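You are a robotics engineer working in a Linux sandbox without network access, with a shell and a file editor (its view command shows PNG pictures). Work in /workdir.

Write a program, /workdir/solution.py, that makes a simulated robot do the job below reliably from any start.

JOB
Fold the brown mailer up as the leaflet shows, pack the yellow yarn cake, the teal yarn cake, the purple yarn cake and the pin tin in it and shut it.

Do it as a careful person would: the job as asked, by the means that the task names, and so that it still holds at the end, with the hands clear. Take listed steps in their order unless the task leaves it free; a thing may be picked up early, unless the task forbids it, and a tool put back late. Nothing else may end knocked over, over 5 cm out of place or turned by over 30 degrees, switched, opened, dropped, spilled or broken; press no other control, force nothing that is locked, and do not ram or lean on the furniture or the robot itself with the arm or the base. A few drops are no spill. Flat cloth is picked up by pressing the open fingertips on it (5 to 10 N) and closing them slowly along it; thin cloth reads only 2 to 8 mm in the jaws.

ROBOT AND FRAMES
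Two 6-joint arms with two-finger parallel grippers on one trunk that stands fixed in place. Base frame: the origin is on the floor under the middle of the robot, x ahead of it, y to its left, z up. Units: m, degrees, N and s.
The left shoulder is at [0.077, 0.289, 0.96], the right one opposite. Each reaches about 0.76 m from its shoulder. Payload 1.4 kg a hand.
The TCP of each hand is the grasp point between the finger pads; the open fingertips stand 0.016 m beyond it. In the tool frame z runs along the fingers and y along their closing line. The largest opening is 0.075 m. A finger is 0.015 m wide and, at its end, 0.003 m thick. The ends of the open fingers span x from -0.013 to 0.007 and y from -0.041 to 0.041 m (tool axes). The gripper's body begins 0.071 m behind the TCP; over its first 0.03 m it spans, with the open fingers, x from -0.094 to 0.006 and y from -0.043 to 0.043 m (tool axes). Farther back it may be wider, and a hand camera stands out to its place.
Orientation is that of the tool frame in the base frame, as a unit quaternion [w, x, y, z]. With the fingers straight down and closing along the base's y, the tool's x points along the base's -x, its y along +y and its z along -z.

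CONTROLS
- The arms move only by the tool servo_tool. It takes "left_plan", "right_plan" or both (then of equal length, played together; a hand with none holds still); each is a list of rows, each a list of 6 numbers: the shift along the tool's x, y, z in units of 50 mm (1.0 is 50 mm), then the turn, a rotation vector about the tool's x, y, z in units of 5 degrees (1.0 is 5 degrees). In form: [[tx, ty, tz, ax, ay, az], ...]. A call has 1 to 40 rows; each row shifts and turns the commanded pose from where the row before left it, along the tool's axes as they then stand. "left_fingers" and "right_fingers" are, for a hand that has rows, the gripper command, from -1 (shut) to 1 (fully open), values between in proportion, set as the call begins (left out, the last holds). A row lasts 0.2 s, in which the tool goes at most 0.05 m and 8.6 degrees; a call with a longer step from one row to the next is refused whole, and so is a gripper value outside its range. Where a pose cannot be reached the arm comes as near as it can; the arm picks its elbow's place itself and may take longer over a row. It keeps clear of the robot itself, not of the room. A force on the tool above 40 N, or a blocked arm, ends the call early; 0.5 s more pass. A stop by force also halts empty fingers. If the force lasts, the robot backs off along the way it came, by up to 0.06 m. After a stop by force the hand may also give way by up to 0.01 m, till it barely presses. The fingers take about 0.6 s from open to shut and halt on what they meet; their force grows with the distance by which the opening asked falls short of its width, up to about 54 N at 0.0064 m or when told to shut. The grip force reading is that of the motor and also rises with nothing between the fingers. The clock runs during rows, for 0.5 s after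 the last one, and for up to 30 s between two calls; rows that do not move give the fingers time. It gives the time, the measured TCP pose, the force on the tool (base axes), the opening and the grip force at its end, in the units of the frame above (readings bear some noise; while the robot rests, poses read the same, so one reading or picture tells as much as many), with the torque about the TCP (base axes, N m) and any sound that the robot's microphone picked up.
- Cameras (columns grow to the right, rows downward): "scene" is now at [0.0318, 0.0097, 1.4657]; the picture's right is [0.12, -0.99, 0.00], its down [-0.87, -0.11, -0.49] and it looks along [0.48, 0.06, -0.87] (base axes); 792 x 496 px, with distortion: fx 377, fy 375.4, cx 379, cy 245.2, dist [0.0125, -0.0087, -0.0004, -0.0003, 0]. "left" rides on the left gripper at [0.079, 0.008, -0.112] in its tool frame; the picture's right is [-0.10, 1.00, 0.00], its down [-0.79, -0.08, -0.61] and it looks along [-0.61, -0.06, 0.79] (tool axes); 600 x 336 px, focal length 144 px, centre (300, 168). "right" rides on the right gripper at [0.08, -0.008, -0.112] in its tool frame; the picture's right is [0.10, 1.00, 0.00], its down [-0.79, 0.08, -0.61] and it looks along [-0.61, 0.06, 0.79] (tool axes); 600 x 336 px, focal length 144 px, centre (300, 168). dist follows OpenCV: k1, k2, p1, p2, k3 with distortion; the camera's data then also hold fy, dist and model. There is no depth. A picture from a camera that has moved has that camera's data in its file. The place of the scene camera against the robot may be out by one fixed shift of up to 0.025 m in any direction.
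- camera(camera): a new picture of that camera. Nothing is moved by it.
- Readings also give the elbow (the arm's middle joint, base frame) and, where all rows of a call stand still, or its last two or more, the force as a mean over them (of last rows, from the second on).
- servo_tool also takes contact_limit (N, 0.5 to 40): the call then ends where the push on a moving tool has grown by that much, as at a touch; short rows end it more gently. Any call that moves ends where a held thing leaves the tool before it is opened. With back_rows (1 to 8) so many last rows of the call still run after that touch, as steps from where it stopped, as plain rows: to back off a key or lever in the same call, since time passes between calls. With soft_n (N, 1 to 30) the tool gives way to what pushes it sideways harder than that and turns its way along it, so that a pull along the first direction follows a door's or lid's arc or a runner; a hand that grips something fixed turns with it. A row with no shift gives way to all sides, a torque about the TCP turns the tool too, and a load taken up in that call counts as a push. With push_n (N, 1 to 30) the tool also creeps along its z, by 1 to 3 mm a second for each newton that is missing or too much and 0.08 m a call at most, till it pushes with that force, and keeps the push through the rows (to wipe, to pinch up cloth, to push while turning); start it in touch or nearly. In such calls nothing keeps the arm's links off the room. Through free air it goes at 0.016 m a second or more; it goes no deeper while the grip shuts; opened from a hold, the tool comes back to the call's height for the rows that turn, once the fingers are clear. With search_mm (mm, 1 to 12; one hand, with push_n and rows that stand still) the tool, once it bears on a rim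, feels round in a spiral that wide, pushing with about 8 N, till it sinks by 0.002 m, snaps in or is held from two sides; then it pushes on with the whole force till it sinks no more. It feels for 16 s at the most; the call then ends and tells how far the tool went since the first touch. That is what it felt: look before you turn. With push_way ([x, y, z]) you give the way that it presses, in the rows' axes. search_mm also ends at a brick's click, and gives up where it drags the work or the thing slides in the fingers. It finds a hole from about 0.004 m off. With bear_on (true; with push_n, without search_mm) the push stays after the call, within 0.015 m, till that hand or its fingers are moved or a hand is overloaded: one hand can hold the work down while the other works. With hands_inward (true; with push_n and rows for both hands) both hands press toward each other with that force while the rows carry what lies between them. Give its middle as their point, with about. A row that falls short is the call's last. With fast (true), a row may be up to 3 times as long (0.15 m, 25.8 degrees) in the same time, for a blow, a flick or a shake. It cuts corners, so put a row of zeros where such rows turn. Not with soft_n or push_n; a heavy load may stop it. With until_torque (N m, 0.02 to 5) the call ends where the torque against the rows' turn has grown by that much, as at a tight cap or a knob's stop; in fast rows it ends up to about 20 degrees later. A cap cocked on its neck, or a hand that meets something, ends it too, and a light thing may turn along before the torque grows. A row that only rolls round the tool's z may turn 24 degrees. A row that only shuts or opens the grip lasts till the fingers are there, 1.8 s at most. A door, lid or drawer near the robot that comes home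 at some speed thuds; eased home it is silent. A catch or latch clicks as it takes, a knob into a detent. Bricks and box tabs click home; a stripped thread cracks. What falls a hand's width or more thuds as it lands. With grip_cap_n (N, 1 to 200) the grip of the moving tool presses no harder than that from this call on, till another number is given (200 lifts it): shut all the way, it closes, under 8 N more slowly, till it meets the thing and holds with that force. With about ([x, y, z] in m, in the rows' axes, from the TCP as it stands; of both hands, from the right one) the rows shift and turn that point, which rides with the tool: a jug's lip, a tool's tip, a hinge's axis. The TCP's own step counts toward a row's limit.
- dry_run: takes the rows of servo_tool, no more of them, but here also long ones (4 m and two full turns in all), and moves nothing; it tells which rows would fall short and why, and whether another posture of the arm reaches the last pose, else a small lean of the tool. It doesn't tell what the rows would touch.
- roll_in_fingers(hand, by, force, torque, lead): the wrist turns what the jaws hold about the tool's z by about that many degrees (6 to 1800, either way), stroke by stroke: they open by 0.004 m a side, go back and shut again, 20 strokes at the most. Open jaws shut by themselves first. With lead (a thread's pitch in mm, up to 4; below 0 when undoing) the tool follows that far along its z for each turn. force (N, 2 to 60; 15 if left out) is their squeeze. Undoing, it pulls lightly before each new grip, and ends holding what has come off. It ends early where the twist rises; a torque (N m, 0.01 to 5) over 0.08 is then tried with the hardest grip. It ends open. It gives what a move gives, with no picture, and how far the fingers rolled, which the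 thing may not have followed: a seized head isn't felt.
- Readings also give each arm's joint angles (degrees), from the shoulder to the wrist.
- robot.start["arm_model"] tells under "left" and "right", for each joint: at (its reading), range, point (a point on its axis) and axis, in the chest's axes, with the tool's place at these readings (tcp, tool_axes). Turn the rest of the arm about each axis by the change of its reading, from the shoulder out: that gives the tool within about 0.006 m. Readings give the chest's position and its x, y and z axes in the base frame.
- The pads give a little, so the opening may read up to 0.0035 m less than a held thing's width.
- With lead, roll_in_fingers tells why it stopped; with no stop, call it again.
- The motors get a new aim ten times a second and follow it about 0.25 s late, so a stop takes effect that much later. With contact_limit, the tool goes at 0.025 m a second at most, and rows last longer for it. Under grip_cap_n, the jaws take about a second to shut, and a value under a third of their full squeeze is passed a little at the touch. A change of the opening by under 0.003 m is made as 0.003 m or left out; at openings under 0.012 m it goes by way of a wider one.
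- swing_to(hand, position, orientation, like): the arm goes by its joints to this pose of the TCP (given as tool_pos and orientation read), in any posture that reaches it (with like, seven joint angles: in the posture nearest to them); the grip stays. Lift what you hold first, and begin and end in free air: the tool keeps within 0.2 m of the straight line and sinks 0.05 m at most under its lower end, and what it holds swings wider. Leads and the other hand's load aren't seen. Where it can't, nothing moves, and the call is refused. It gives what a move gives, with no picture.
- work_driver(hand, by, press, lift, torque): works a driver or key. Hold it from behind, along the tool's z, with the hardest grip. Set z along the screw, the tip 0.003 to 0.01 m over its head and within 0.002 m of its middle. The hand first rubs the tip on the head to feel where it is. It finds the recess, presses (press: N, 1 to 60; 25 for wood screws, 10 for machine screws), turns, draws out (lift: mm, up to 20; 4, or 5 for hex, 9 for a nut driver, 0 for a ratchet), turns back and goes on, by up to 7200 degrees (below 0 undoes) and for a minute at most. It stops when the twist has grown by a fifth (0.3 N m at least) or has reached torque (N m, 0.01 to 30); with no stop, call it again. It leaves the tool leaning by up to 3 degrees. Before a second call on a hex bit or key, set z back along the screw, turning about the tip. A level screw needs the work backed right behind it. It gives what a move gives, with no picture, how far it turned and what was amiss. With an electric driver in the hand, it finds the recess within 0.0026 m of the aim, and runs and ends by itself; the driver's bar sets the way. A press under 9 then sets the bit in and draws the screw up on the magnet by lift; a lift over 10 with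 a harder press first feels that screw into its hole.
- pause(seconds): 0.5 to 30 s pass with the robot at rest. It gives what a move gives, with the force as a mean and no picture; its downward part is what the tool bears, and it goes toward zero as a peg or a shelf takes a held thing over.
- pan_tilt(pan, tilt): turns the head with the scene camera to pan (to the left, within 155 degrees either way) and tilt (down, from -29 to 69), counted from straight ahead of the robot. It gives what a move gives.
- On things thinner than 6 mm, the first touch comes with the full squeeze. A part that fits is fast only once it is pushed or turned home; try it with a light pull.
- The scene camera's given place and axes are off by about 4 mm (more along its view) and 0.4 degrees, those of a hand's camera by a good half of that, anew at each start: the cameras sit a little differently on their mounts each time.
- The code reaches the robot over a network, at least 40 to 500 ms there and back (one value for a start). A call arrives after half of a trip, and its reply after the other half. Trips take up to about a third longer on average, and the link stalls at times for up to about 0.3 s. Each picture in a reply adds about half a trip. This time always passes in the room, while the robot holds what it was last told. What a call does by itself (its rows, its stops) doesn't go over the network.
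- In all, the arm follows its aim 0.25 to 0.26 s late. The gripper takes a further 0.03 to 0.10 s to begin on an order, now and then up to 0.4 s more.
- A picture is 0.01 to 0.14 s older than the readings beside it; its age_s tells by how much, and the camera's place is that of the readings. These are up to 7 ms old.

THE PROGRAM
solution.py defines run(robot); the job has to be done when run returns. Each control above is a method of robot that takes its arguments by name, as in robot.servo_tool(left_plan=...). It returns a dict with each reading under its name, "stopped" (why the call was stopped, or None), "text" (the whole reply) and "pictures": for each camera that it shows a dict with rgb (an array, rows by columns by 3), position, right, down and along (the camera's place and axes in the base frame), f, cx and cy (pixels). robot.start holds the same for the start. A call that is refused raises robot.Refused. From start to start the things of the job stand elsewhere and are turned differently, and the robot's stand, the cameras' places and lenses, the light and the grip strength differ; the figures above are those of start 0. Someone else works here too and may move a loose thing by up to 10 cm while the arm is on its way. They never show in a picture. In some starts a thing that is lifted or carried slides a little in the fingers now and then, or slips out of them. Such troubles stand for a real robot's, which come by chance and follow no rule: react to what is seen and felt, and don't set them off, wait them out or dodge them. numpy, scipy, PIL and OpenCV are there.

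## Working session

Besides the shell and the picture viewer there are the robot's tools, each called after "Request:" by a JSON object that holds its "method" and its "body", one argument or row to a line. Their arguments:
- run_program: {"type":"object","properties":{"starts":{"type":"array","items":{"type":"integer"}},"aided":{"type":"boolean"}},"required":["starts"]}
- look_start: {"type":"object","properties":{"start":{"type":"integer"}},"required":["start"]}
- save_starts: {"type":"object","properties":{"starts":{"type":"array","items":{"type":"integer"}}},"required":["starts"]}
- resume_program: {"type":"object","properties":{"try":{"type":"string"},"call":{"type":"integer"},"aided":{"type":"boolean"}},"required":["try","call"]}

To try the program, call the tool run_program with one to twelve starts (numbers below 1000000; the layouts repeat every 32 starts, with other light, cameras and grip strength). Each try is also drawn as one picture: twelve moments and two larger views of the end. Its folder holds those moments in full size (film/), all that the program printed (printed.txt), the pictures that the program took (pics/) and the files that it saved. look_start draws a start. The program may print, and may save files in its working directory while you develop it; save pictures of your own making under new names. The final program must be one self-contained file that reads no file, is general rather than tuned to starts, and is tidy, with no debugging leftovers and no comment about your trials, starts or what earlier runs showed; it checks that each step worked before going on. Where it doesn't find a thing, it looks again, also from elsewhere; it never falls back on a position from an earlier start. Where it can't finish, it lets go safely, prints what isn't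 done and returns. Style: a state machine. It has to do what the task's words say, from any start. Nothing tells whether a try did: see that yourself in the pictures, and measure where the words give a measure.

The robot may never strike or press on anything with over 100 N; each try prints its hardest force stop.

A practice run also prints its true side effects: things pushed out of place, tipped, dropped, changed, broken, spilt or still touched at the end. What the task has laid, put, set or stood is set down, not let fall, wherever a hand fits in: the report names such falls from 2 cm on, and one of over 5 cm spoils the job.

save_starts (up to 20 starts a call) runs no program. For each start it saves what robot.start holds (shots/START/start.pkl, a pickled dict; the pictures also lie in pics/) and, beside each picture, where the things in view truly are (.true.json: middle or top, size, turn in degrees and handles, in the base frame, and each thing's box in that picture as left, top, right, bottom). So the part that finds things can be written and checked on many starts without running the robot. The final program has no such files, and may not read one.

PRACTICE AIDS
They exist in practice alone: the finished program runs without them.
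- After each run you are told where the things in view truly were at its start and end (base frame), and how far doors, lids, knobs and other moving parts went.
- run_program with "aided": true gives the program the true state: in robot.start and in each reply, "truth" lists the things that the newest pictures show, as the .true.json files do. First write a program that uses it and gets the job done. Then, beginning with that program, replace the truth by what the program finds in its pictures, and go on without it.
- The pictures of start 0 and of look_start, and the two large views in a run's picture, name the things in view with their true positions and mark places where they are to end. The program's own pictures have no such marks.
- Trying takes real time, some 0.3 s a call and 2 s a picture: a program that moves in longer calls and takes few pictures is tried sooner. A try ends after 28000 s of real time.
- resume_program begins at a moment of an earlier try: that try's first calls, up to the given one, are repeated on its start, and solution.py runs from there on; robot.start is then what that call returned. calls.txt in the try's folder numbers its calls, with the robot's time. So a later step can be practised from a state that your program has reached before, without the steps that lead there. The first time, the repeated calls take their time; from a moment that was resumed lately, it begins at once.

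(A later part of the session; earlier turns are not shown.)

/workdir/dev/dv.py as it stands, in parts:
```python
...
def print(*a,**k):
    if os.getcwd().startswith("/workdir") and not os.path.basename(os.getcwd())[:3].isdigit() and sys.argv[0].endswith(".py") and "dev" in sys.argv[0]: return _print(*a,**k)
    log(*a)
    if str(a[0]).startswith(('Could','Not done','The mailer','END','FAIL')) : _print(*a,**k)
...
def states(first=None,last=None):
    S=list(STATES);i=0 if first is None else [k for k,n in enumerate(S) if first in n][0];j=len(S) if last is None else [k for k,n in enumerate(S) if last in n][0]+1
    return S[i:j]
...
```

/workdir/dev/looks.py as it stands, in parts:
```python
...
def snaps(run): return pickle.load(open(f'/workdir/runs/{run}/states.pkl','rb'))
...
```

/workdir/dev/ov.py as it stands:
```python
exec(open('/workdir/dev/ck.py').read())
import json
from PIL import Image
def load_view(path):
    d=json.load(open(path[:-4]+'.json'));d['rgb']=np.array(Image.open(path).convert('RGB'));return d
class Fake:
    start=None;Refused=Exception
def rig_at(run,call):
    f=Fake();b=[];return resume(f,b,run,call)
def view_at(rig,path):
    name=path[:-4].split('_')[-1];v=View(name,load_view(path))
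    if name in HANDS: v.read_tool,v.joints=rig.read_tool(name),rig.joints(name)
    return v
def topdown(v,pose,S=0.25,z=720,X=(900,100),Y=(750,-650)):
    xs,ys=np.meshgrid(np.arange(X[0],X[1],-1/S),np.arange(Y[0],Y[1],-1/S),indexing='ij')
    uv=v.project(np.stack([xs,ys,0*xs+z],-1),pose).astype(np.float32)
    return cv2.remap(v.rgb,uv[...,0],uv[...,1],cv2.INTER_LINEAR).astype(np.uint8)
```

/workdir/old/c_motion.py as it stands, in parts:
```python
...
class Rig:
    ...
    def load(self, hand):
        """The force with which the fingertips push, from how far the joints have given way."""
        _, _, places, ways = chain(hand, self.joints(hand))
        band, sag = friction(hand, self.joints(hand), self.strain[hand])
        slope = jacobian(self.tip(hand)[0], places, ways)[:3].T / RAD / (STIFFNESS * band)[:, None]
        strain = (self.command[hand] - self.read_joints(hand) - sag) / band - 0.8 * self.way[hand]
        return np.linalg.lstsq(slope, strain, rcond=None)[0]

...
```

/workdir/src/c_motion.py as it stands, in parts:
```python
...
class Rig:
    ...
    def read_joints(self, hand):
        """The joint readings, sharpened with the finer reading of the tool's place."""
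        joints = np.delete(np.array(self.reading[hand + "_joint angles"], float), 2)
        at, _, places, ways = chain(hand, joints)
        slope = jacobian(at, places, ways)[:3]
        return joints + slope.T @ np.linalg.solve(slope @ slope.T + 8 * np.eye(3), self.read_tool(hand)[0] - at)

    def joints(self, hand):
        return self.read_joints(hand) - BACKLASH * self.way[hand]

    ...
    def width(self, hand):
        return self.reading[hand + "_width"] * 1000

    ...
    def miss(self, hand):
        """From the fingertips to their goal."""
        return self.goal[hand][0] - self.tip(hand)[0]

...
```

```bash
cd /workdir && cat > dev/t36.py <<'E'
exec(open('/workdir/dev/ov.py').read())
run=sys.argv[1];a,b=int(sys.argv[2]),int(sys.argv[3])
S=pickle.load(open(f'runs/{run}/states.pkl','rb'))
for c in range(a,b+1):
    if c not in S: continue
    r=rig_at(run,c)
    print(c,*[f"{h[0]}{r.tip(h)[0]} m{r.miss(h) if r.goal[h] else ''} ft{vec(*r.reading[h+'_ft_force']).round()} w{r.width(h):.1f} q{np.round(r.joints(h))} c-q{r.command[h]-r.read_joints(h)} way{r.way[h]}" for h in HANDS if r.tip(h)[0][2]<935])
E
python3 dev/t36.py 151_start440 455 614 | grep '\[' | cut -c1-260
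```

```text
455 l[392.3  79.7 752.6] m[ 6.6 -6.6  4.2] ft[-4.  2.  7.] w17.7 q[ 41.  28. 130. -11. 114.  33.] c-q[-0.   1.9 -0.5  2.4  2.9 -1.6] way[ 1.  1. -1.  1.  1. -1.] r[ 392.3 -108.9  758.6] m[ 2.1 -3.8  2.8] ft[-2. -0. 11.] w9.0 q[ 45.  29. 148. -47. 126.  30.] c-
456 l[393.5  76.6 753. ] m[5.5 1.4 2.9] ft[-4.  4.  6.] w16.5 q[ 41.  29. 127.  -7. 114.  33.] c-q[ 0.1  2.5 -0.4  4.2 -0.5 -2.3] way[ 1.  1. -1.  1. -1. -1.] r[ 392.6 -109.4  758.6] m[ 1.7 -3.4  2.7] ft[-2. -0. 11.] w9.0 q[ 45.  29. 148. -47. 126.  31.] c-q[-
457 l[393.9  75.9 752.9] m[5.  2.2 3.1] ft[-4.  4.  6.] w16.2 q[ 41.  29. 127.  -7. 113.  33.] c-q[ 0.2  2.4 -0.2  4.1 -0.3 -2.3] way[ 1.  1. -1.  1. -1. -1.] r[ 394.4 -110.7  761. ] m[-1.8  1.4 -2.3] ft[-0. -4. -3.] w9.0 q[ 45.  28. 148. -47. 127.  30.] c-q[-
458 l[394.3  75.4 753.1] m[4.6 2.6 2.9] ft[-2.  4.  6.] w15.9 q[ 41.  29. 126.  -7. 113.  33.] c-q[ 0.1  2.3 -0.1  4.1 -0.3 -2.3] way[ 1.  1. -1.  1. -1. -1.] r[ 395.7 -106.8  761.5] m[-3.1 -2.5 -2.8] ft[-1. -1.  2.] w30.2 q[ 45.  29. 148. -47. 126.  31.] c-q[
459 l[394.5  75.1 753.1] m[4.5 3.  2.9] ft[-2.  4.  5.] w15.7 q[ 41.  29. 126.  -7. 113.  33.] c-q[ 0.2  2.3 -0.1  4.1 -0.2 -2.3] way[ 1.  1. -1.  1. -1. -1.] r[ 399.1 -103.2  845.6] m[-6.4 -6.2 -3. ] ft[-0. -1. -3.] w30.2 q[ 44.   8. 144. -23. 126.  31.] c-q[
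460 l[394.5  74.6 753. ] m[4.5 3.4 2.9] ft[-3.  3.  6.] w15.4 q[ 41.  29. 126.  -7. 113.  33.] c-q[ 0.2  2.3 -0.   4.1 -0.1 -2.3] way[ 1.  1. -1.  1. -1. -1.]
   ![0] None ['heard: click, click']
461 l[396.8  77.9 754.7] m[ 2.1  5.9 -2.1] ft[ 0.  2. 16.] w18.8 q[ 51.  45. 100.  28. 137.  34.] c-q[ 0.   5.4  2.9  7.9 -0.2 -3. ] way[ 1.  1. -1.  1.  1.  1.]
462 l[398.2  80.7 756.9] m[ 0.6  2.1 -3.5] ft[-0. -4.  6.] w18.3 q[ 49.  42. 105.  21. 135.  33.] c-q[-1.1  0.4  2.4  0.7 -3.1 -0.1] way[-1. -1.  1. -1. -1.  1.]
463 l[396.6  82.8 748.3] m[ 2.3 -1.   5.8] ft[ 1. -4. -3.] w30.2 q[ 47.  39. 111.  13. 129.  33.] c-q[-0.5 -2.3  1.1 -1.  -1.   0.5] way[-1. -1.  1. -1. -1.  1.]
464 l[392.4  83.7 746.1] m[ 6.5 -5.7  9.9] ft[ 2. -2. -2.] w19.7 q[ 41.  30. 126.  -7. 114.  32.] c-q[-0.3 -2.1  1.  -0.8 -0.8  0.8] way[-1.  -1.   1.  -1.  -1.   0.7]
465 l[390.   83.1 745.2] m[ 8.9 -5.  10.8] ft[ 3. -3.  1.] w8.7 q[ 41.  30. 127.  -7. 114.  32.] c-q[-0.2 -1.   1.3  3.6  0.8 -1.4] way[-0.3 -1.   1.   1.   0.9 -1. ]
466 l[392.2  80.2 748.8] m[6.7 3.6 3.7] ft[-2.  6. 16.] w22.6 q[ 50.  45. 100.  28. 134.  36.] c-q[ 0.7  5.6  2.3  7.6  2.2 -4.8] way[ 1.  1. -1.  1.  1.  1.]
467 l[393.5  84.1 746.9] m[ 5.3 -1.2  6.6] ft[ 1. -4.  3.] w22.6 q[ 49.  42. 106.  20. 134.  34.] c-q[-0.8 -0.4  1.5  1.5 -1.9 -1. ] way[-1. -1.  1. -1. -1.  1.]
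468 l[397.8  83.9 749.7] m[ 1.1 -2.1  4.4] ft[ 2. -3. -1.] w29.6 q[ 47.  39. 111.  13. 129.  33.] c-q[-0.2 -1.9  0.7 -0.6 -1.   0.6] way[-1. -1.  1. -1. -1.  1.]
469 l[399.4  78.7 753.2] m[-0.5 -0.7  2.7] ft[ 2. -3. -2.] w33.6 q[ 41.  30. 126.  -7. 115.  32.] c-q[-0.4 -2.2  1.2 -1.4 -1.   0.8] way[-1.  -1.   1.  -1.  -1.   0.9]
470 l[379.1  73.6 821.4] m[-2.9  4.2  0.7] ft[ 1.  0. -2.] w33.6 q[ 44.  16. 126.   6. 115.  35.] c-q[ 0.4 -1.9 -1.1  2.1  1.2  0.8] way[ 1.  -1.  -0.9  1.   1.   1. ]
474 l[342.   25.9 801.7] m[-0.9  2.1  5.1] ft[-3.  2.  2.] w27.8 q[ 36.  22. 120.  13.  62. -51.] c-q[ 0.2  0.3 -1.4  0.2 -1.  -0.8] way[ 1.  1. -1. -1. -1. -1.]
475 l[338.8  28.3 747.4] m[ 2.3 -0.2  4.5] ft[ 0. -0.  2.] w27.8 q[ 36.  31. 123.   2.  62. -51.] c-q[ 0.1  0.6  0.6 -0.6 -0.8 -0.2] way[ 0.6  1.   1.  -1.  -0.8 -0.5]
478 l[346.   25.9 754.7] m[-4.9  2.1 -2.9] ft[-1.  2. -1.] w27.8 q[ 36.  30. 122.   2.  62. -51.] c-q[ 0.5 -0.7 -0.5  0.7 -0.4  0.3] way[ 0.9 -0.1 -1.   0.7 -0.4  0.3]
479 l[338.2  30.7 749.8] m[ 2.9 -2.7  2. ] ft[-1.  1.  1.] w2.9 q[ 36.  30. 123.   2.  62. -51.] c-q[ 0.5 -0.1  0.2  0.7  0.1  0.3] way[1.  0.  1.  0.8 0.1 0.4]
480 l[346.9  18.2 749.3] m[ 0.5 -0.2  2.5] ft[-2.  3.  2.] w2.9 q[ 38.  31. 122.  -0.  65. -50.] c-q[ 0.5  0.6 -0.5  0.   0.9  1. ] way[ 1.  1. -1.  1.  1.  1.]
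483 l[350.   16.1 753.3] m[-2.6  1.9 -1.5] ft[-1.  1. -4.] w2.9 q[ 38.  31. 123.  -1.  65. -50.] c-q[ 0.4 -2.2 -0.8 -0.3  0.8 -0.6] way[ 0.9 -1.  -1.  -0.4  1.  -1. ]
484 l[353.1  13.8 755.3] m[-3.1  2.3 -2. ] ft[-1.  1. -2.] w2.9 q[ 38.  31. 122.  -1.  65. -50.] c-q[ 0.4 -1.5 -0.7 -0.5  0.7 -0.5] way[ 0.9 -0.9 -1.  -0.4  1.  -1. ]
485 l[349.5  16.  753. ] m[0.5 0.1 0.3] ft[ 2. -1. -2.] w29.9 q[ 38.  30. 123.  -1.  65. -50.] c-q[ 0.3 -1.5  0.5 -0.3  0.7  0.6] way[ 0.9 -1.   1.  -0.4  1.   0.5]
486 l[355.8  34.3 822.4] m[-7.5  3.  -2.4] ft[-0. -1. -2.] w29.9 q[ 35.  18. 121.  13.  63. -53.] c-q[-0.  -1.9 -0.4  1.4 -0.6 -0.3] way[-1. -1. -1.  1. -1. -1.]
492 l[468.9 344.2 797.6] m[-0.1  2.4  4.5] ft[-4. -1.  1.] w69.9 q[-11.  31. 105.  28.  70. -56.] c-q[-0.1  0.8 -1.4 -0.3 -1.3 -1.1] way[ 1.  1. -1. -1. -1. -1.]
493 l[468.9 344.2 797.6] m[-0.1  2.4  4.5] ft[-4. -1.  1.] w69.9 q[-11.  31. 105.  28.  70. -56.] c-q[-0.1  0.8 -1.4 -0.3 -1.3 -1.1] way[ 1.  1. -1. -1. -1. -1.]
494 l[468.4 347.9 728.9] m[ 2.  -0.2  3.2] ft[ 1. -0.  2.] w69.9 q[-11.  40. 109.  15.  70. -57.] c-q[-0.3  1.2  0.2 -0.3 -1.  -0.6] way[-0.9  1.   1.  -1.  -1.  -0.9]
496 l[462.5 345.9 728.4] m[0. 0. 0.] ft[ 2.  2. -2.] w69.9 q[-11.  40. 109.  16.  70. -57.] c-q[-0.4 -1.8 -0.2  0.7 -1.1  0.1] way[-0.9 -1.   1.   1.  -1.   0.1]
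497 l[457.3 344.2 726.1] m[5.2 1.7 2.3] ft[ 3.  1. -2.] w69.9 q[-11.  40. 110.  16.  70. -57.] c-q[-0.4 -1.6 -0.   0.8 -0.8  0.1] way[-0.9 -1.   1.   1.  -1.   0.1]
498 l[456.3 343.5 726.9] m[6.1 2.4 1.6] ft[-1.  0. -2.] w74.8 q[-11.  40. 110.  17.  70. -56.] c-q[-0.4 -1.2 -1.8  0.3 -0.2 -0. ] way[-1.  -0.8 -1.   0.9 -0.6  0.1]
499 l[457.9 358.8 796.9] m[-5.4 -2.1 -0.1] ft[-0. -0. -2.] w74.8 q[-13.  29. 107.  28.  70. -58.] c-q[-0.4 -1.8 -1.   1.9 -1.2 -0.9] way[-1. -1. -1.  1. -1. -1.]
506 l[470.8 343.9 795.5] m[-1.8  2.8  6.6] ft[-3. -1.  1.] w69.9 q[-11.  31. 105.  28.  70. -56.] c-q[-0.1  0.4 -1.4  0.2 -1.  -1. ] way[ 1.  1. -1. -1. -1. -1.]
507 l[470.8 343.9 795.5] m[-1.8  2.8  6.6] ft[-3. -1.  1.] w69.9 q[-11.  31. 105.  28.  70. -56.] c-q[-0.1  0.4 -1.4  0.2 -1.  -1. ] way[ 1.  1. -1. -1. -1. -1.]
508 l[470.8 347.  727.7] m[-0.3  0.6  4.4] ft[ 0. -0.  2.] w69.9 q[-11.  41. 108.  16.  70. -57.] c-q[-0.5  0.6  0.9 -0.6 -0.9 -0.4] way[-0.9  1.   1.  -1.  -1.  -0.9]
509 l[469.3 346.9 732.2] m[ 1.2  0.7 -0.1] ft[ 4.  1. -3.] w69.9 q[-11.  40. 108.  16.  70. -57.] c-q[-0.6 -2.2  1.1  0.5 -0.9  0.8] way[-1. -1.  1.  1. -1.  1.]
510 l[472.1 346.9 732.2] m[-1.5  0.7 -0.1] ft[ 4.  2. -0.] w40.9 q[-11.  40. 108.  15.  70. -56.] c-q[-0.5 -1.6  0.4 -0.2 -0.9  0.5] way[-1. -1.  1. -1. -1.  1.]
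511 l[426.9  23.6 800.9] m[-1.6  2.3  4.1] ft[-3.  3.  1.] w40.9 q[ 38.  29. 110.  10.  80. -57.] c-q[ 0.4  0.3 -0.6  1.   0.9  1. ] way[ 1.  1. -1.  1.  1.  1.]
513 l[425.8  25.3 806. ] m[-0.5  0.6 -0.9] ft[-2.  3.  1.] w40.9 q[ 38.  28. 111.  10.  81. -56.] c-q[ 0.   0.7 -0.5 -1.1  0.7 -0.6] way[ 0.4  1.  -0.7 -1.   1.  -0.8]
514 l[422.8  27.5 738.8] m[ 2.5 -1.6  5.2] ft[ 0. -0.  1.] w40.9 q[ 38.  38. 114.  -2.  81. -57.] c-q[ 0.   0.8  0.6 -1.  -0.4 -0.4] way[ 0.3  1.   1.  -1.  -0.2 -0.6]
515 l[423.2  27.2 738.3] m[ 2.1 -1.3  2.7] ft[-0.  1.  7.] w40.9 q[ 38.  38. 114.  -3.  81. -57.] c-q[-0.1  1.5  0.4  0.4 -0.8  0.1] way[-0.2  1.   1.  -0.4 -1.  -0.1]
516 l[428.7  23.6 742.6] m[-3.4  2.3 -1.5] ft[-0. -1. -3.] w48.1 q[ 38.  38. 113.  -3.  81. -57.] c-q[-0.1 -1.8 -0.8 -0.7 -0.4 -0.1] way[-0.3 -1.  -1.  -0.8 -0.6 -0.2]
517 l[430.2  21.9 803.1] m[-4.9  4.  -2.1] ft[-0.  0. -2.] w48.1 q[ 38.  29. 111.   8.  81. -57.] c-q[-0.2 -1.8 -1.3  2.4 -0.2 -0.3] way[-0.5 -1.  -1.   1.  -0.4 -0.4]
518 l[398.7  66.6 841. ] m[-3.4 -0.7 -0. ] ft[ 2. -2.  0.] w48.1 q[ 35.  15. 120.  14.  80. -59.] c-q[-0.1 -1.7  1.   1.4 -0.8 -0.7] way[-1. -1.  1.  1. -1. -1.]
525 l[543.2 227.7 791.2] m[-1.1  3.2  4.9] ft[-5.  1.  1.] w69.9 q[  6.  44.  85.  30.  75. -40.] c-q[ 0.   0.7 -0.9 -0.8 -0.9 -0.8] way[ 1.  1. -1. -1. -1. -1.]
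526 l[543.2 227.7 791.2] m[-1.1  3.2  4.9] ft[-5.  1.  1.] w69.9 q[  6.  44.  85.  30.  75. -40.] c-q[ 0.   0.7 -0.9 -0.8 -0.9 -0.8] way[ 1.  1. -1. -1. -1. -1.]
527 l[541.6 229.7 723.4] m[2.6 0.5 2.7] ft[-1. -0.  6.] w69.9 q[  5.  52.  88.  20.  75. -40.] c-q[-0.2  1.2  1.1 -1.7 -0.7 -0.2] way[-0.3  1.   1.  -1.  -0.8 -0.4]
529 l[546.3 232.2 725.6] m[-2.  -2.1  0.5] ft[ 1. -0. -2.] w69.9 q[  5.  51.  88.  19.  75. -40.] c-q[-0.3 -2.1  0.2 -1.2 -0.3  0.9] way[-1.  -1.   0.3 -1.  -0.5  1. ]
530 l[542.2 231.1 725.1] m[ 2. -1.  1.] ft[ 4. -0. -0.] w41.2 q[  5.  51.  88.  20.  74. -40.] c-q[ 0.4 -2.1  0.8  0.1  0.2  0.8] way[ 0.6 -1.   0.9  0.8  0.1  1. ]
531 l[402.1 -20.  792.5] m[2.8 2.9 4.1] ft[-3.  4.  1.] w41.5 q[ 43.  35. 100.  19.  78. -50.] c-q[-0.1  0.8 -1.1  1.   0.6  0.6] way[ 1.  1. -1.  1.  1.  1.]
533 l[403.7 -16.9 798.1] m[ 1.2 -0.2 -1.5] ft[ 3. -3. -1.] w41.5 q[ 42.  34. 100.  20.  78. -50.] c-q[-0.  -2.3  0.7  0.7 -0.1 -1. ] way[ 0.9 -1.   1.   0.8  0.1 -1. ]
534 l[403.2 -17.2 731.5] m[1.7 0.1 4.2] ft[1. 1. 2.] w41.5 q[ 42.  43. 103.   8.  78. -50.] c-q[ 0.2  0.9  0.8 -0.8 -0.2 -0.6] way[ 0.9  1.   1.  -1.  -0.1 -0.6]
535 l[404.1 -11.7 729.5] m[ 0.8 -0.4  3.1] ft[-2. -0.  5.] w41.5 q[ 42.  43. 104.   7.  78. -51.] c-q[-0.4  1.3  0.8 -0.2 -0.6 -0.6] way[-1.   1.   1.  -0.8 -0.9 -0.8]
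536 l[408.2 -13.  731.4] m[-3.3  1.   1.3] ft[ 0.  1. -2.] w48.4 q[ 42.  43. 104.   7.  78. -51.] c-q[-0.2 -2.2 -0.1 -0.3 -0.3 -0.5] way[-0.9 -1.   0.  -1.  -0.2 -1. ]
537 l[411.4 -15.  792.2] m[-6.5  2.9  0.4] ft[-1.  1. -2.] w48.4 q[ 41.  35. 101.  17.  78. -51.] c-q[-0.  -2.4 -0.8  1.9 -0.7  0.1] way[-0.7 -1.  -1.   1.  -0.8 -0.3]
538 l[378.7  25.8 831.8] m[-3.8  2.1  0.9] ft[ 3. -2. -1.] w48.4 q[ 40.  22. 111.  21.  77. -53.] c-q[-0.3 -2.3  1.5  1.1 -0.7 -0.4] way[-1. -1.  1.  1. -1. -1.]
548 r[ 662.3 -205.1  799.1] m[-4.5 -4.8  3.7] ft[-8. -0. -0.] w70.2 q[  6.  66.  43.  40.  70. -33.] c-q[-0.1  0.2  0.9  0.6 -1.2 -1.2] way[ 1.  1. -1.  1. -1. -1.]
549 r[ 662.3 -205.1  799.1] m[-4.5 -4.8  3.7] ft[-8. -0. -0.] w70.2 q[  6.  66.  43.  40.  70. -33.] c-q[-0.1  0.2  0.9  0.6 -1.2 -1.2] way[ 1.  1. -1.  1. -1. -1.]
550 r[ 656.6 -206.4  722.9] m[ 4.2 -3.3  9.9] ft[-1.  1.  4.] w69.9 q[  6.  72.  49.  29.  70. -33.] c-q[-0.7  1.3 -0.1 -0.1 -0.7 -0.9] way[-0.9  1.   1.  -1.  -0.9 -0.9]
552 r[ 660.8 -211.7  731. ] m[-0.   2.   1.8] ft[-7.  0.  1.] w70.2 q[  5.  71.  48.  30.  70. -33.] c-q[-0.9  1.2 -0.3  1.3  0.5 -1.1] way[-1.  1.  0.  1.  1. -1.]
553 r[ 659.4 -209.4  729.7] m[ 1.4 -0.3  3.1] ft[-1.  0. -0.] w41.2 q[  6.  72.  48.  30.  70. -33.] c-q[-0.3 -0.6  0.4  0.5 -0.7 -0.8] way[-0.5  0.   0.3  1.  -0.4 -1. ]
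554 r[ 633.6 -203.   739.3] m[-0.3 -3.7  3.5] ft[ 7.  0. -1.] w41.5 q[  6.  63.  64.  22.  70. -32.] c-q[ 0.1 -2.9  1.3 -0.9  0.2  0.4] way[ 1.  -1.   1.  -1.   0.3  1. ]
555 r[ 632.1 -203.4  728.5] m[ 1.2 -3.3  4.3] ft[1. 0. 5.] w41.5 q[  6.  64.  65.  21.  70. -32.] c-q[-0.6  1.5  1.3  0.2  0.8 -0.7] way[-0.7  1.   1.  -0.2  1.  -0.6]
556 r[ 633.4 -204.1  728.3] m[-0.1 -2.7  4.5] ft[ 6.  1. -3.] w59.4 q[  6.  64.  65.  21.  70. -32.] c-q[-0.7 -2.9  1.3 -0.9 -0.1 -1. ] way[-1.  -1.   1.  -1.   0.2 -1. ]
557 r[ 641.1 -203.1  795.3] m[-7.9 -3.7 -2.5] ft[ 0.  1. -1.] w59.4 q[  6.  58.  61.  29.  70. -32.] c-q[-0.8 -2.7 -0.5  2.  -1.  -1. ] way[-1.  -1.  -1.   1.  -0.8 -1. ]
560 r[ 634.3 -205.6  795.1] m[-1.4 -2.7  7. ] ft[-7. -1. -0.] w69.6 q[  9.  66.  41.  48.  83. -18.] c-q[ 0.2  0.   0.6  0.2 -0.7 -1.1] way[ 1.  1. -1.  1. -1. -1.]
561 r[ 634.3 -205.6  795.1] m[-1.4 -2.7  7. ] ft[-7. -1. -0.] w69.6 q[  9.  66.  41.  48.  83. -18.] c-q[ 0.2  0.   0.6  0.2 -0.7 -1.1] way[ 1.  1. -1.  1. -1. -1.]
562 r[ 632.7 -199.8  725.7] m[ 2.3 -2.   6.4] ft[-1. -0.  1.] w69.6 q[ 10.  71.  48.  36.  83. -18.] c-q[ 0.2  1.1  1.1 -1.1  0.6  0.7] way[ 1.   1.   1.  -1.   0.9  1. ]
564 r[ 646.9 -198.9  745.3] m[0. 0. 0.] ft[-2. -1. -0.] w69.6 q[ 10.  70.  46.  36.  83. -18.] c-q[-0.8 -2.3  0.3 -0.8 -0.2 -0.4] way[-1.  -1.  -1.  -1.   0.  -0.4]
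565 r[ 657.7 -196.9  757.5] m[-10.8  -2.  -12.1] ft[-1. -0. -1.] w69.6 q[ 10.  70.  44.  36.  83. -18.] c-q[-0.4 -2.2  0.4 -0.9 -0.  -0.2] way[-1.  -1.  -1.  -1.   0.  -0.4]
566 r[ 650.4 -198.1  748.5] m[-3.5 -0.8 -3.1] ft[4. 0. 1.] w74.5 q[ 10.  70.  45.  36.  83. -18.] c-q[-0.4 -1.2  1.6 -0.1 -0.   0.1] way[-1.  -0.4  1.  -0.1 -0.1  0.1]
567 r[ 633.9 -203.2  811. ] m[-1.5 -3.4  2.3] ft[ 6.  2. -1.] w74.5 q[  9.  60.  50.  41.  83. -18.] c-q[-0.7 -2.6  1.1  1.4 -0.8 -1.1] way[-1.  -1.   1.   1.  -0.9 -1. ]
574 r[ 631.4 -199.5  792.5] m[ 0.2 -2.5  9.6] ft[-7. -1. -1.] w69.6 q[ 10.  65.  44.  45.  83. -18.] c-q[ 0.2  1.1 -2.1  2.1 -0.7 -1. ] way[ 1.  1. -1.  1. -1. -1.]
575 r[ 631.4 -199.5  792.5] m[ 0.2 -2.5  9.6] ft[-7. -1. -1.] w69.6 q[ 10.  65.  44.  45.  83. -18.] c-q[ 0.2  1.1 -2.1  2.1 -0.7 -1. ] way[ 1.  1. -1.  1. -1. -1.]
576 r[ 634.7 -199.7  724.7] m[-0.2 -2.2  7.4] ft[0. 1. 2.] w69.6 q[ 10.  71.  47.  36.  83. -18.] c-q[-0.2  0.6  1.8 -1.  -0.5 -0.7] way[-0.1  1.   1.  -1.  -0.6 -0.9]
578 r[ 637.1 -201.2  735. ] m[-2.6 -0.7 -2.9] ft[-0.  0. -2.] w69.6 q[  9.  70.  48.  36.  83. -18.] c-q[-0.8 -3.  -0.4 -0.9  0.  -0.8] way[-1.  -1.  -0.8 -1.   0.1 -1. ]
579 r[ 635.6 -201.2  730.8] m[-1.1 -0.8  1.3] ft[ 4.  1. -0.] w40.9 q[ 10.  70.  48.  35.  83. -18.] c-q[-0.5 -2.2  0.7 -0.5 -0.  -0.8] way[-1.  -0.9  1.  -1.   0.1 -1. ]
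580 r[424.9 -45.8 802.5] m[-1.8 -2.8  2.5] ft[-3. -3.  0.] w40.9 q[ 37.  26. 114.   8.  81. -53.] c-q[ 0.1  0.4 -0.6  0.9  0.4  0.5] way[ 1.  1. -1.  1.  1.  1.]
582 r[423.2 -49.1 805.8] m[-0.1  0.5 -0.7] ft[ 1.  2. -1.] w40.9 q[ 37.  25. 115.   8.  81. -53.] c-q[-0.3 -2.1  0.  -1.  -0.6 -1.1] way[-0.7 -1.  -0.1 -1.  -0.8 -1. ]
583 r[445.  -31.4 763.6] m[-21.9 -17.2 -19.6] ft[ 0. -2.  7.] w40.9 q[ 37.  34. 117.  -8.  81. -53.] c-q[ 0.1  2.   2.4  2.2 -0.2 -0.5] way[ 0.5  1.   1.  -1.  -0.2 -0.4]
584 r[448.7 -29.9 762.9] m[-25.6 -13.7 -21.9] ft[-1. -4.  8.] w40.9 q[ 37.  34. 116.  -8.  82. -52.] c-q[1.  2.5 1.6 4.6 0.4 0.2] way[1.  1.  0.  1.  0.7 1. ]
585 r[447.1 -30.2 759.6] m[-23.9 -13.4 -18.6] ft[ 0. -3.  8.] w48.4 q[ 37.  35. 116.  -8.  82. -52.] c-q[ 0.9  1.9  2.5  4.2  0.4 -1.6] way[ 1.   1.   1.   1.   0.8 -1. ]
586 r[429.1 -38.4 802.9] m[-6.  -5.2 -1.9] ft[ 0. -1. -2.] w48.1 q[ 37.  27. 114.   6.  82. -53.] c-q[ 0.1 -2.  -0.9  2.4 -0.2 -1. ] way[ 0.4 -1.  -1.   1.  -0.1 -1. ]
587 r[396.6 -77.7 842.7] m[-3.5 -5.8 -1.7] ft[ 3.  2. -0.] w48.1 q[ 35.  13. 122.  13.  80. -55.] c-q[-0.8 -1.9  1.6  1.5 -0.8 -1.2] way[-1. -1.  1.  1. -1. -1.]
598 r[461.4 -30.6 798.5] m[-0.9 -0.4  3.6] ft[-3. -3.  0.] w69.9 q[34. 39. 91. 23. 87. -8.] c-q[ 0.4  1.1 -1.4 -0.5 -0.8 -0.8] way[ 1.  1. -1. -1. -1. -1.]
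599 r[461.4 -30.6 798.5] m[-0.9 -0.4  3.6] ft[-3. -3.  0.] w69.9 q[34. 39. 91. 23. 87. -8.] c-q[ 0.4  1.1 -1.4 -0.5 -0.8 -0.8] way[ 1.  1. -1. -1. -1. -1.]
600 r[493.3  -6.4 778.1] m[-32.7 -24.9 -46. ] ft[-1. -6. 15.] w69.6 q[34. 43. 93.  8. 84. -8.] c-q[ 1.1  5.2  2.8  2.5  2.  -0.5] way[ 1.   1.   1.  -1.  -0.8 -0.6]
   ![0] stopped in row 2 (right hand): the force on the tool passed its limit at 193 N (the readings are from after the stop); the commanded pose is now the measured one ['stopped in row 2 (right hand): the force on the tool passed its limit at 193 N (the read
602 r[468.4 -34.9 722.1] m[0. 0. 0.] ft[-1. -3.  6.] w69.9 q[34. 48. 95.  9. 88. -8.] c-q[0. 0. 0. 0. 0. 0.] way[ 1.  1.  1.  1.  1. -1.]
603 r[467.5 -34.8 721.7] m[ 0.8 -0.1  0.4] ft[ 0. -2.  6.] w69.9 q[34. 48. 95.  9. 88. -8.] c-q[ 0.3  1.6  0.7  0.9  0.7 -0.8] way[ 1.  1.  1.  1.  1. -1.]
604 r[468.6 -35.9 722.2] m[-0.3  1.  -0. ] ft[ 0. -2.  6.] w74.8 q[34. 48. 95.  9. 88. -8.] c-q[ 0.2  1.5  0.5  0.6  0.2 -0.6] way[ 0.6  0.9  0.8  0.7  1.  -1. ]
605 r[455.9 -41.8 788.7] m[ 0.7 -3.5  1.6] ft[ 4.  4. -1.] w74.8 q[34. 37. 97. 17. 87. -8.] c-q[-0.7 -2.   0.5  1.8 -0.5 -0.8] way[-1. -1.  1.  1. -1. -1.]
```

View /workdir/runs/151_start440/film.png

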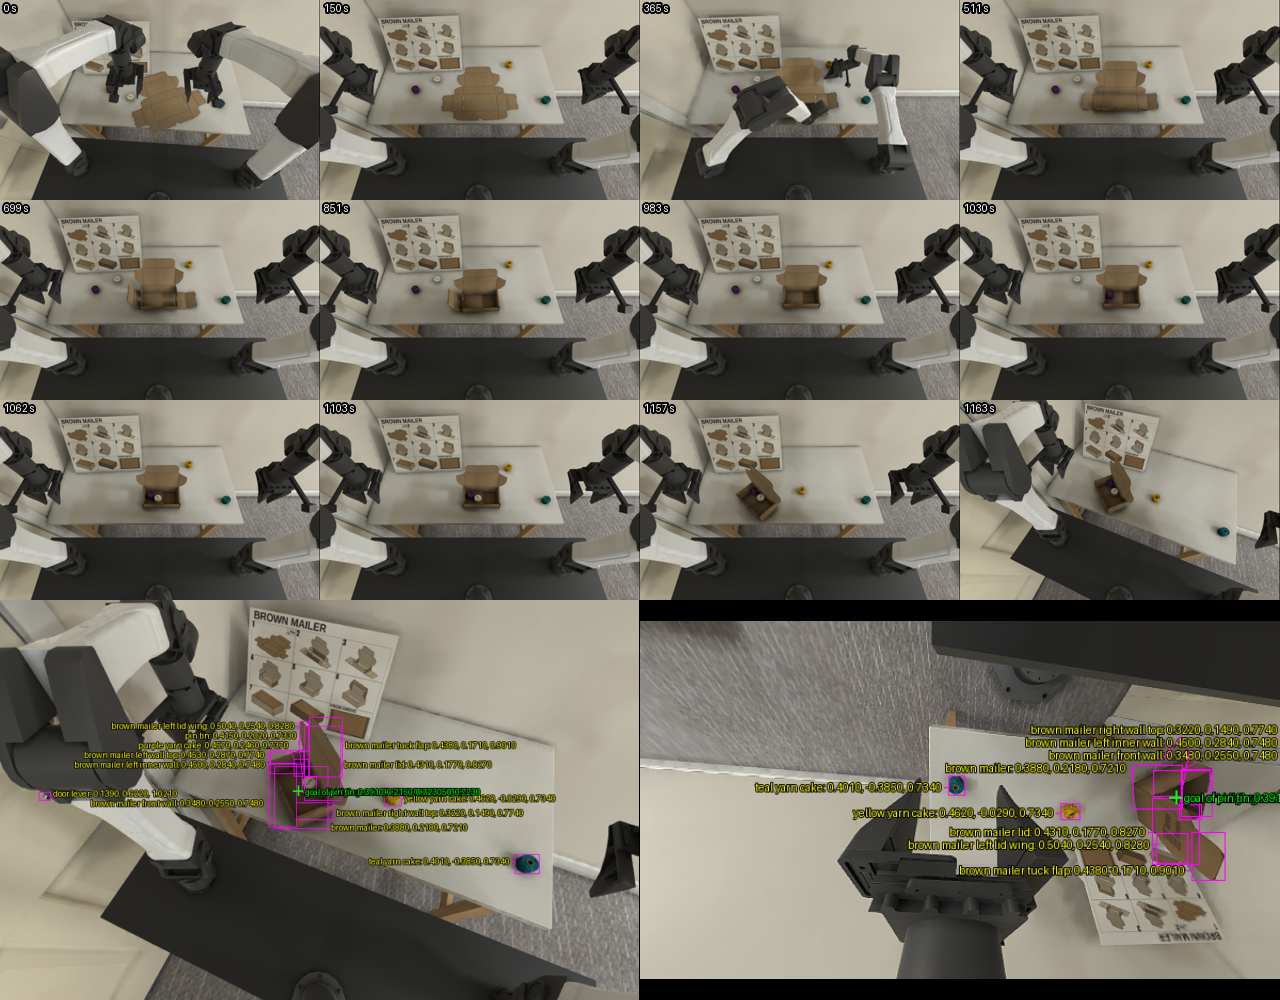

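```bash
cd /workdir && ls runs/151_start440/pics | grep png | tail -22 | tr '\n' ' '; sed -n 565,604p runs/151_start440/calls.txt | tr '\n' ';'; cat > dev/t37.py <<'E'
exec(open('/workdir/dev/looks.py').read())
run=sys.argv[1];prev=None
for c in sorted(snaps(run)):
    if not int(sys.argv[2])<=c<=int(sys.argv[3]): continue
    T=pickle.loads(snaps(run)[c])[1]
    v=[(n,*(vec(*T[n]['centre'][:2])*1000).round(),T[n]['yaw']) for n in ('brown mailer','yellow yarn cake') if n in T]
    if v!=prev: print(c,*[f'{a} {b} {c} {d}' for a,b,c,d in v]);prev=v
E
python3 dev/t37.py 151_start440 540 614
```

```text
550_left.png 563_scene.png 564_scene.png 565_scene.png 569_left.png 583_scene.png 584_scene.png 585_scene.png 592_right.png 604_right.png 612_scene.png 613_scene.png 614_scene.png 618_right.png 632_scene.png 634_scene.png 636_scene.png 642_right.png 651_scene.png 653_scene.png 655_scene.png 657_scene.png 565 1095.8 s servo_tool;566 1097.1 s servo_tool;567 1099.5 s servo_tool;568 1102.5 s servo_tool;569 1102.5 s camera;570 1103.0 s camera;571 1103.2 s camera;572 1103.3 s dry_run;573 1103.4 s dry_run;574 1107.9 s servo_tool;575 1107.9 s camera;576 1110.7 s servo_tool;577 1111.9 s servo_tool;578 1112.9 s servo_tool;579 1115.2 s servo_tool;580 1121.9 s servo_tool;581 1122.8 s servo_tool;582 1123.8 s servo_tool;583 1126.0 s servo_tool;584 1127.8 s servo_tool;585 1129.1 s servo_tool;586 1130.5 s servo_tool;587 1131.9 s servo_tool;588 1135.7 s servo_tool;589 1135.8 s camera;590 1137.2 s pan_tilt;591 1137.3 s camera;592 1138.9 s pan_tilt;593 1139.0 s camera;594 1139.6 s dry_run;595 1139.7 s dry_run;596 1139.7 s dry_run;597 1139.8 s dry_run;598 1144.0 s servo_tool;599 1144.0 s camera;600 1146.7 s servo_tool;601 1147.8 s servo_tool;602 1148.8 s servo_tool;603 1150.1 s servo_tool;604 1151.5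 s servo_tool;540 brown mailer 410.0 -24.0 -90.0 yellow yarn cake 659.0 -209.0 -48.0
554 brown mailer 410.0 -24.0 -90.0 yellow yarn cake 634.0 -200.0 -47.0
555 brown mailer 410.0 -24.0 -90.0 yellow yarn cake 633.0 -200.0 -47.0
579 brown mailer 410.0 -24.0 -90.0 yellow yarn cake 633.0 -200.0 -48.0
580 brown mailer 390.0 107.0 -96.0 yellow yarn cake 426.0 -46.0 13.0
582 brown mailer 390.0 107.0 -96.0 yellow yarn cake 424.0 -49.0 13.0
583 brown mailer 387.0 122.0 -96.0 yellow yarn cake 448.0 -32.0 12.0
584 brown mailer 387.0 123.0 -96.0 yellow yarn cake 452.0 -31.0 10.0
585 brown mailer 386.0 124.0 -96.0 yellow yarn cake 462.0 -29.0 7.0
598 brown mailer 385.0 135.0 -96.0 yellow yarn cake 462.0 -29.0 7.0
600 brown mailer 388.0 156.0 -96.0 yellow yarn cake 462.0 -29.0 7.0
602 brown mailer 388.0 218.0 -133.0 yellow yarn cake 462.0 -29.0 7.0
```

```bash
cd /workdir && cat dev/looks.py | head -40; sed -n 1,140p src/b_worlds.py
```

```text
exec(open('/workdir/dev/ov.py').read())
import re,functools
@functools.lru_cache(2)
def snaps(run): return pickle.load(open(f'/workdir/runs/{run}/states.pkl','rb'))
def rig_from(run,call):
    n,T,ang,d,b=pickle.loads(snaps(run)[call]);f=Fake();f.start=d['reading'];rig=Rig(f);rig.__dict__.update(d);rig.belief.__dict__.update(b);return rig
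def cases(run):
    L=open(f'runs/{run}/log.txt').read().split('\n');S=snaps(run)
    cams=[int(l.split()[0]) for l in open(f'runs/{run}/calls.txt') if l.split()[-1]=='camera']
    pics=sorted([p for p in glob.glob(f'runs/{run}/pics/*.png') if not os.path.basename(p).startswith('000')],key=lambda p:int(os.path.basename(p).split('_')[0]))
    if len(cams)!=len(pics): print(run,'mismatch',len(cams),len(pics));return []
    pic=dict(zip(cams,pics));st='';on=False;E=[];first=False
    for l in L:
        if '>>' in l: st=l.split('>> ')[1];on=on or not ('find' in st or 'gauge' in st);first=True
        m=re.match(r'\s+\[(\d+)\] box\[(.*?)\] e\[(.*?)\]',l)
        if not(m and on): continue
        n=int(m[1])
        if n-1 not in S or n not in pic or n not in S: continue
        r=rig_from(run,n-1);held=[h for h in HANDS if r.push[h].any()];g=({},);sp=10
        h='left' if 'left' in st else 'right'
        if held:
            sp=2
            if 'ears' in st or 'raise the' in st: g=({'front':87},)
            elif 'roll the right' in st: g=({'back':78,'left back ear':90},)
        elif first:
            first=False
            if "lid's edge" in st: g=({'right wing':15},);sp=2.5
            elif 'front edge' in st: g=[{'front':a} for a in (25,0)]
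            elif 'edge' in st: g=({h+' inner':19},);sp=2.5
            elif 'back wall' in st: g=[{'back':a} for a in (75,50,25,0)]
            elif 'front wall' in st: g=[{'front':a} for a in (80,50,25)]
            elif 'ears' in st: g=[{h+' back ear':a} for a in (82,40,0)]
            elif 'raise the' in st: g=[{h+' outer':a} for a in (47,20,0)]
            elif 'roll' in st:
                sq={"front","back",*(f"{h} {name}" for name in ("front ear","back ear","outer","rim","inner"))}
                g=[dict.fromkeys(sq-r.locked,90),rolled(h,60,100),rolled(h,48,24)];sp=6
            elif 'wing' in st: g=[{h+' wing':a} for a in (91,60,20)]
            elif 'tuck flap' in st: g=[{'lid':0,'tuck':a} for a in (62,35,5)]
            elif 'tuck the' in st or 'shut' in st: continue
        elif 'tuck' in st or 'shut' in st: continue


# ---------------------------------------------------------------- finding things

RADIUS = 21.0
THINGS = {  # height, and hue against the table's: log(red / green), log(green / blue)
    "pin tin": (20, (0.03, 0.08)),
    "purple yarn cake": (28, (0.66, -0.73)),
    "yellow yarn cake": (28, (0.25, 1.42)),
    "teal yarn cake": (28, (-1.1, -0.07)),
}
BROWN = (0.16, 0.24)


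class Plan:
    """A view flattened onto a level plane (rows along x, columns along y), its colours set against the table's."""

    def __init__(self, view, pose, height, centre, half, cell):
        xs, ys = (middle + np.arange(-span, span + 0.1, cell) for middle, span in zip(centre, half))
        self.cell = cell
        self.points = np.stack(np.meshgrid(xs, ys, [height], indexing="ij"), -1)[:, :, 0]
        self.pixels = view.project(self.points, pose)
        self.seen = view.inside(self.pixels, 1) & ((self.points - pose[0]) @ pose[1][:, 2] > 20)
        shade = np.log((sample(view.rgb, self.pixels) + 4) / (table_colour(view, pose, height) + 4))
        self.hue, self.light = shade[..., :2] - shade[..., 1:], shade[..., 1]

    def like(self, hue, tolerance, darkest=-9):
        return self.seen & (np.linalg.norm(self.hue - hue, axis=-1) < tolerance) & (self.light > darkest)

    def brown(self):
        return self.like(BROWN, 0.12, -1.3)

    def bare(self):
        return self.like((0, 0), 0.07, -0.8)


def match_mailer(view, belief, centre, half, yaws):
    """The place and yaw at which the mailer, folded as it is believed to be, best covers what is brown."""
    pose, size = belief.camera(view), 380
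    plan = Plan(view, pose, belief["table"][0], centre, np.add(half, size), 4)
    evidence = plan.brown().astype(np.float32) - plan.bare()
    pose = belief.camera_on_box(view)
    model = Plan(view, pose, 0, (0, 0), (size, size), 4)
    outline = sample(draw_mailer(view, pose, panel_frames(belief.angles()), 1), model.pixels) * model.seen
    pattern = (2.0 * outline - cv2.dilate(outline, np.ones((11, 11)))).astype(np.float32)
    best = []
    for yaw in yaws:
        turned = cv2.warpAffine(pattern, cv2.getRotationMatrix2D((size / 4, size / 4), yaw, 1), pattern.shape)
        _, score, _, (column, row) = cv2.minMaxLoc(cv2.matchTemplate(evidence, turned, cv2.TM_CCORR))
        best.append((score, *plan.points[row + size // 4, column + size // 4, :2], yaw))
    return vec(*max(best)[1:])


def centroid(points):
    """The middle and the area of the convex hull of these pixels."""
    moments = cv2.moments(cv2.convexHull(points.astype(np.float32)))
    area = max(moments["m00"], 1e-6)
    return vec(moments["m10"], moments["m01"]) / area, area


def find_yarn(pose, plan, allowed, height, hue):
    """Where a yarn cake stands: its blob of colour is matched with the outline of a cylinder."""
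    mask = cv2.medianBlur((plan.like(hue, 0.5 * np.linalg.norm(hue)) & allowed).astype(np.uint8), 3)
    count, labels, stats, _ = cv2.connectedComponentsWithStats(cv2.dilate(mask, np.ones((3, 3))))
    if count < 2:
        return None
    blob = (labels == 1 + stats[1:, cv2.CC_STAT_AREA].argmax()) & (mask > 0)
    middle, area = centroid(plan.points[blob][:, :2])
    around = np.array([(*rz(angle)[:2, 0] * (RADIUS - 1), z) for angle in range(0, 360, 15) for z in (2, height - 1)])
    level = plan.points[0, 0, 2]
    foot = vec(*middle, level - height)
    for _ in range(3):
        rays = foot + around - pose[0]
        modelled, full = centroid((pose[0] + rays * (level - pose[0][2]) / rays[:, 2:])[:, :2])
        foot[:2] += middle - modelled
    return foot[:2] if 0.6 < area / full < 1.6 else None


def find_tin(plan, allowed, hue):
    """Where the tin stands: its lid is a pale disc with dark lettering and a darker ring all round it."""
    light = cv2.GaussianBlur(plan.light, (0, 0), 1 / plan.cell)

    def ring(image, radius):
        return np.array([np.roll(image, np.round(rz(angle)[:2, 0] * radius / plan.cell).astype(int), (0, 1))
                         for angle in np.arange(0, 360, 22.5)])

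    lid = ring(light, 16)
    steps = np.minimum(lid - np.min([ring(light, radius) for radius in (20, 22, 24)], axis=0), 0.4)
    ringed = np.percentile(steps, 7, axis=0) + (np.percentile(steps, 20, axis=0) + steps.mean(0)) / 2
    lettered = np.clip(np.median(lid, axis=0) - cv2.blur(light, (14 // plan.cell + 1,) * 2), -0.1, 0.12)
    uneven = np.minimum(np.ptp(np.percentile(lid, (20, 80), axis=0), axis=0), 0.2) / 2
    crowded = 0.3 * ring(~plan.like((0, 0), 0.25, -1.2), 32).mean(0)
    pale = ring(plan.like(hue, 0.25, -0.8), 16).mean(0) > 0.8
    score = np.where(allowed & pale, ringed + lettered - uneven - crowded, 0)
    near = np.linalg.norm(plan.points - plan.points.reshape(-1, 3)[score.argmax()], axis=-1) < 6
    weight = np.maximum(score - 0.8 * score.max(), 0) * near
    return np.average(plan.points[near][:, :2], axis=0, weights=weight[near]) if score.max() > 0.19 else None


def find_thing(view, belief, site, name, centre=(450, 0), half=(300, 600)):
    """The foot of a thing that stands on the table within this window, or None."""
    (height, hue), pose, table = THINGS[name], belief.camera(view), belief["table"][0]
    plan = Plan(view, pose, table + height, centre[:2], half, 2 if half[0] > 150 else 1)
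    allowed = (site.inland(plan.points) > -15) & (site.off_leaflet(plan.points) > -5)
    place = find_tin(plan, allowed, hue) if name == "pin tin" else find_yarn(pose, plan, allowed, height, hue)
    return None if place is None else vec(*place, table)


def find_table(view, belief):
    """How far the table reaches towards the robot (x) and to the right (y); beyond lies a darker, grained floor."""
    plan = Plan(view, belief.camera(view), belief["table"][0], (400, -50), (260, 550), 2)
    grain = cv2.blur(np.abs(plan.light - cv2.blur(plan.light, (5, 5))), (5, 5))
    top = (plan.bare() & (grain < 0.02)).astype(float) - (~plan.brown() & ((grain > 0.03) | (plan.light < -1)))
    xs, ys = plan.points[:, 0, 0], plan.points[0, :, 1]

    def edge(profile, places):
        rise = np.convolve(profile, np.r_[np.ones(12), -np.ones(12)], "valid")
        return places[rise.argmax() + 12]

    front = edge(top[xs < 400][:, np.abs(ys - 100) < 350].mean(1), xs)
    return front, edge(top[(xs > front) & (xs < front + 120)][:, ys < -200].mean(0), ys)


def find_leaflet(view, belief):
    """The near right corner of the leaflet's stand and its yaw, from the large brown drawing in that corner."""
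    plan = Plan(view, belief.camera(view), belief["table"][0], (680, 250), (220, 350), 2)
    mailer = draw_mailer(view, belief.camera_on_box(view), panel_frames(belief.angles()), 1)
    mask = plan.like((0.22, 0.32), 0.22, -1.8) & (sample(cv2.dilate(mailer, np.ones((7, 7))), plan.pixels) == 0)
    count, labels, stats, _ = cv2.connectedComponentsWithStats(cv2.medianBlur(mask.astype(np.uint8), 5))
    wide = [i for i in range(1, count) if stats[i, cv2.CC_STAT_AREA] * plan.cell ** 2 > 7500]
    if not wide:
        return None
    drawing = min((plan.points[labels == i] for i in wide), key=lambda points: points[:, :2].mean())
    yaws = np.arange(-25, 30, 0.5)
    depths = [drawing @ rz(yaw)[:, 0] for yaw in yaws]
    yaw = yaws[np.argmax([np.sum(np.clip(np.percentile(depth, 0.3) + 6 - depth, 0, 6)) for depth in depths])]
    local = drawing @ rz(yaw)
    near = np.percentile(local[:, 0], 0.3)
    right = np.percentile(local[local[:, 0] < near + 20, 1], 1)
    return rz(yaw) @ vec(near - 17, right - 22, belief["table"][0]), yaw
```

```bash
cd /workdir && for r in runs/151_* runs/148_* runs/144_*; do echo -n "$r "; grep "packed .*\[" $r/log.txt | sed 's/ *packed //; s/ yarn cake//' | tr '\n' ';'; echo; done; ls runs/151_start434/pics | head -8; grep -c camera runs/151_start434/calls.txt; ls runs/151_start434/pics/*.png | wc -l
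```

```text
runs/151_start434 pin tin [18. 56.] 0;purple [-4. 16.] 0;yellow [ 18. -21.] 0;teal [ -5. -61.] 0;
runs/151_start438 purple [18. 56.] 0;pin tin [-3.8 12.1] 0;teal [ 14.7 -19.3] 0;yellow [ -3. -59.] 0;
runs/151_start440 purple [19. 60.] 0;pin tin [ 1. 17.] 0;
runs/151_start442 yellow [15. 54.] 0;pin tin [-3. 15.] 0;purple [ 15. -24.] 0;teal [ -4. -58.] 0;
runs/148_start212 purple [17.  58.3] 0;pin tin [-1.4 22. ] 0;teal [ 16.2 -12.7] 0;yellow [ -5.  -56.1] 0;
runs/148_start215 purple [15. 55.] 0;pin tin [-1.7 19. ] 0;yellow [ 15.6 -22.3] 0;teal [ -2.1 -61. ] 0;
runs/148_start217 purple [15. 59.] 0;yellow [-4. 26.] 0;pin tin [ 19. -11.] 0;teal [ -4. -57.] 0;
runs/148_start222 purple [14. 61.] 0;pin tin [-1.7 19. ] 0;teal [ 15.6 -20.3] 0;yellow [ -4.  -58.9] 0;
runs/148_start227 pin tin [18.  57.7] 0;teal [-4.8 22.8] 0;purple [ 13. -18.] 0;yellow [ -4.1 -54.1] 0;
runs/148_start231 pin tin [15.9 61.6] 0;purple [-3.7 18.9] 0;yellow [ 19. -20.] 0;teal [ -3.  -57.1] 0;
runs/148_start238 pin tin [15. 55.] 0;purple [-7. 17.] 0;yellow [ 15. -21.] 0;teal [ -4. -57.] 0;
runs/148_start255 yellow [15.  58.7] 0;pin tin [-3. 18.] 0;purple [ 12. -22.] 0;teal [ -5.  -58.1] 0;
runs/144_start203 pin tin [16. 58.] 0;purple [-4. 22.] 0;yellow [ 17. -20.] 0;teal [ -4. -58.] 0;
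runs/144_start206 pin tin [18. 58.] 0;purple [-6. 19.] 0;yellow [ 17. -20.] 0;teal [ -2. -59.] 0;
runs/144_start211 pin tin [15. 60.] 0;purple [-5. 15.] 0;yellow [ 17. -19.] 0;teal [ -1. -59.] 0;
runs/144_start215 
runs/144_start217 
runs/144_start219 purple [19.  56.3] 0;pin tin [-1.3 19. ] 0;teal [ 17. -21.] 0;yellow [ -2. -57.] 0;
000_left.json
000_left.png
000_right.json
000_right.png
000_scene.json
000_scene.png
006_scene.json
006_scene.png
108
111
```

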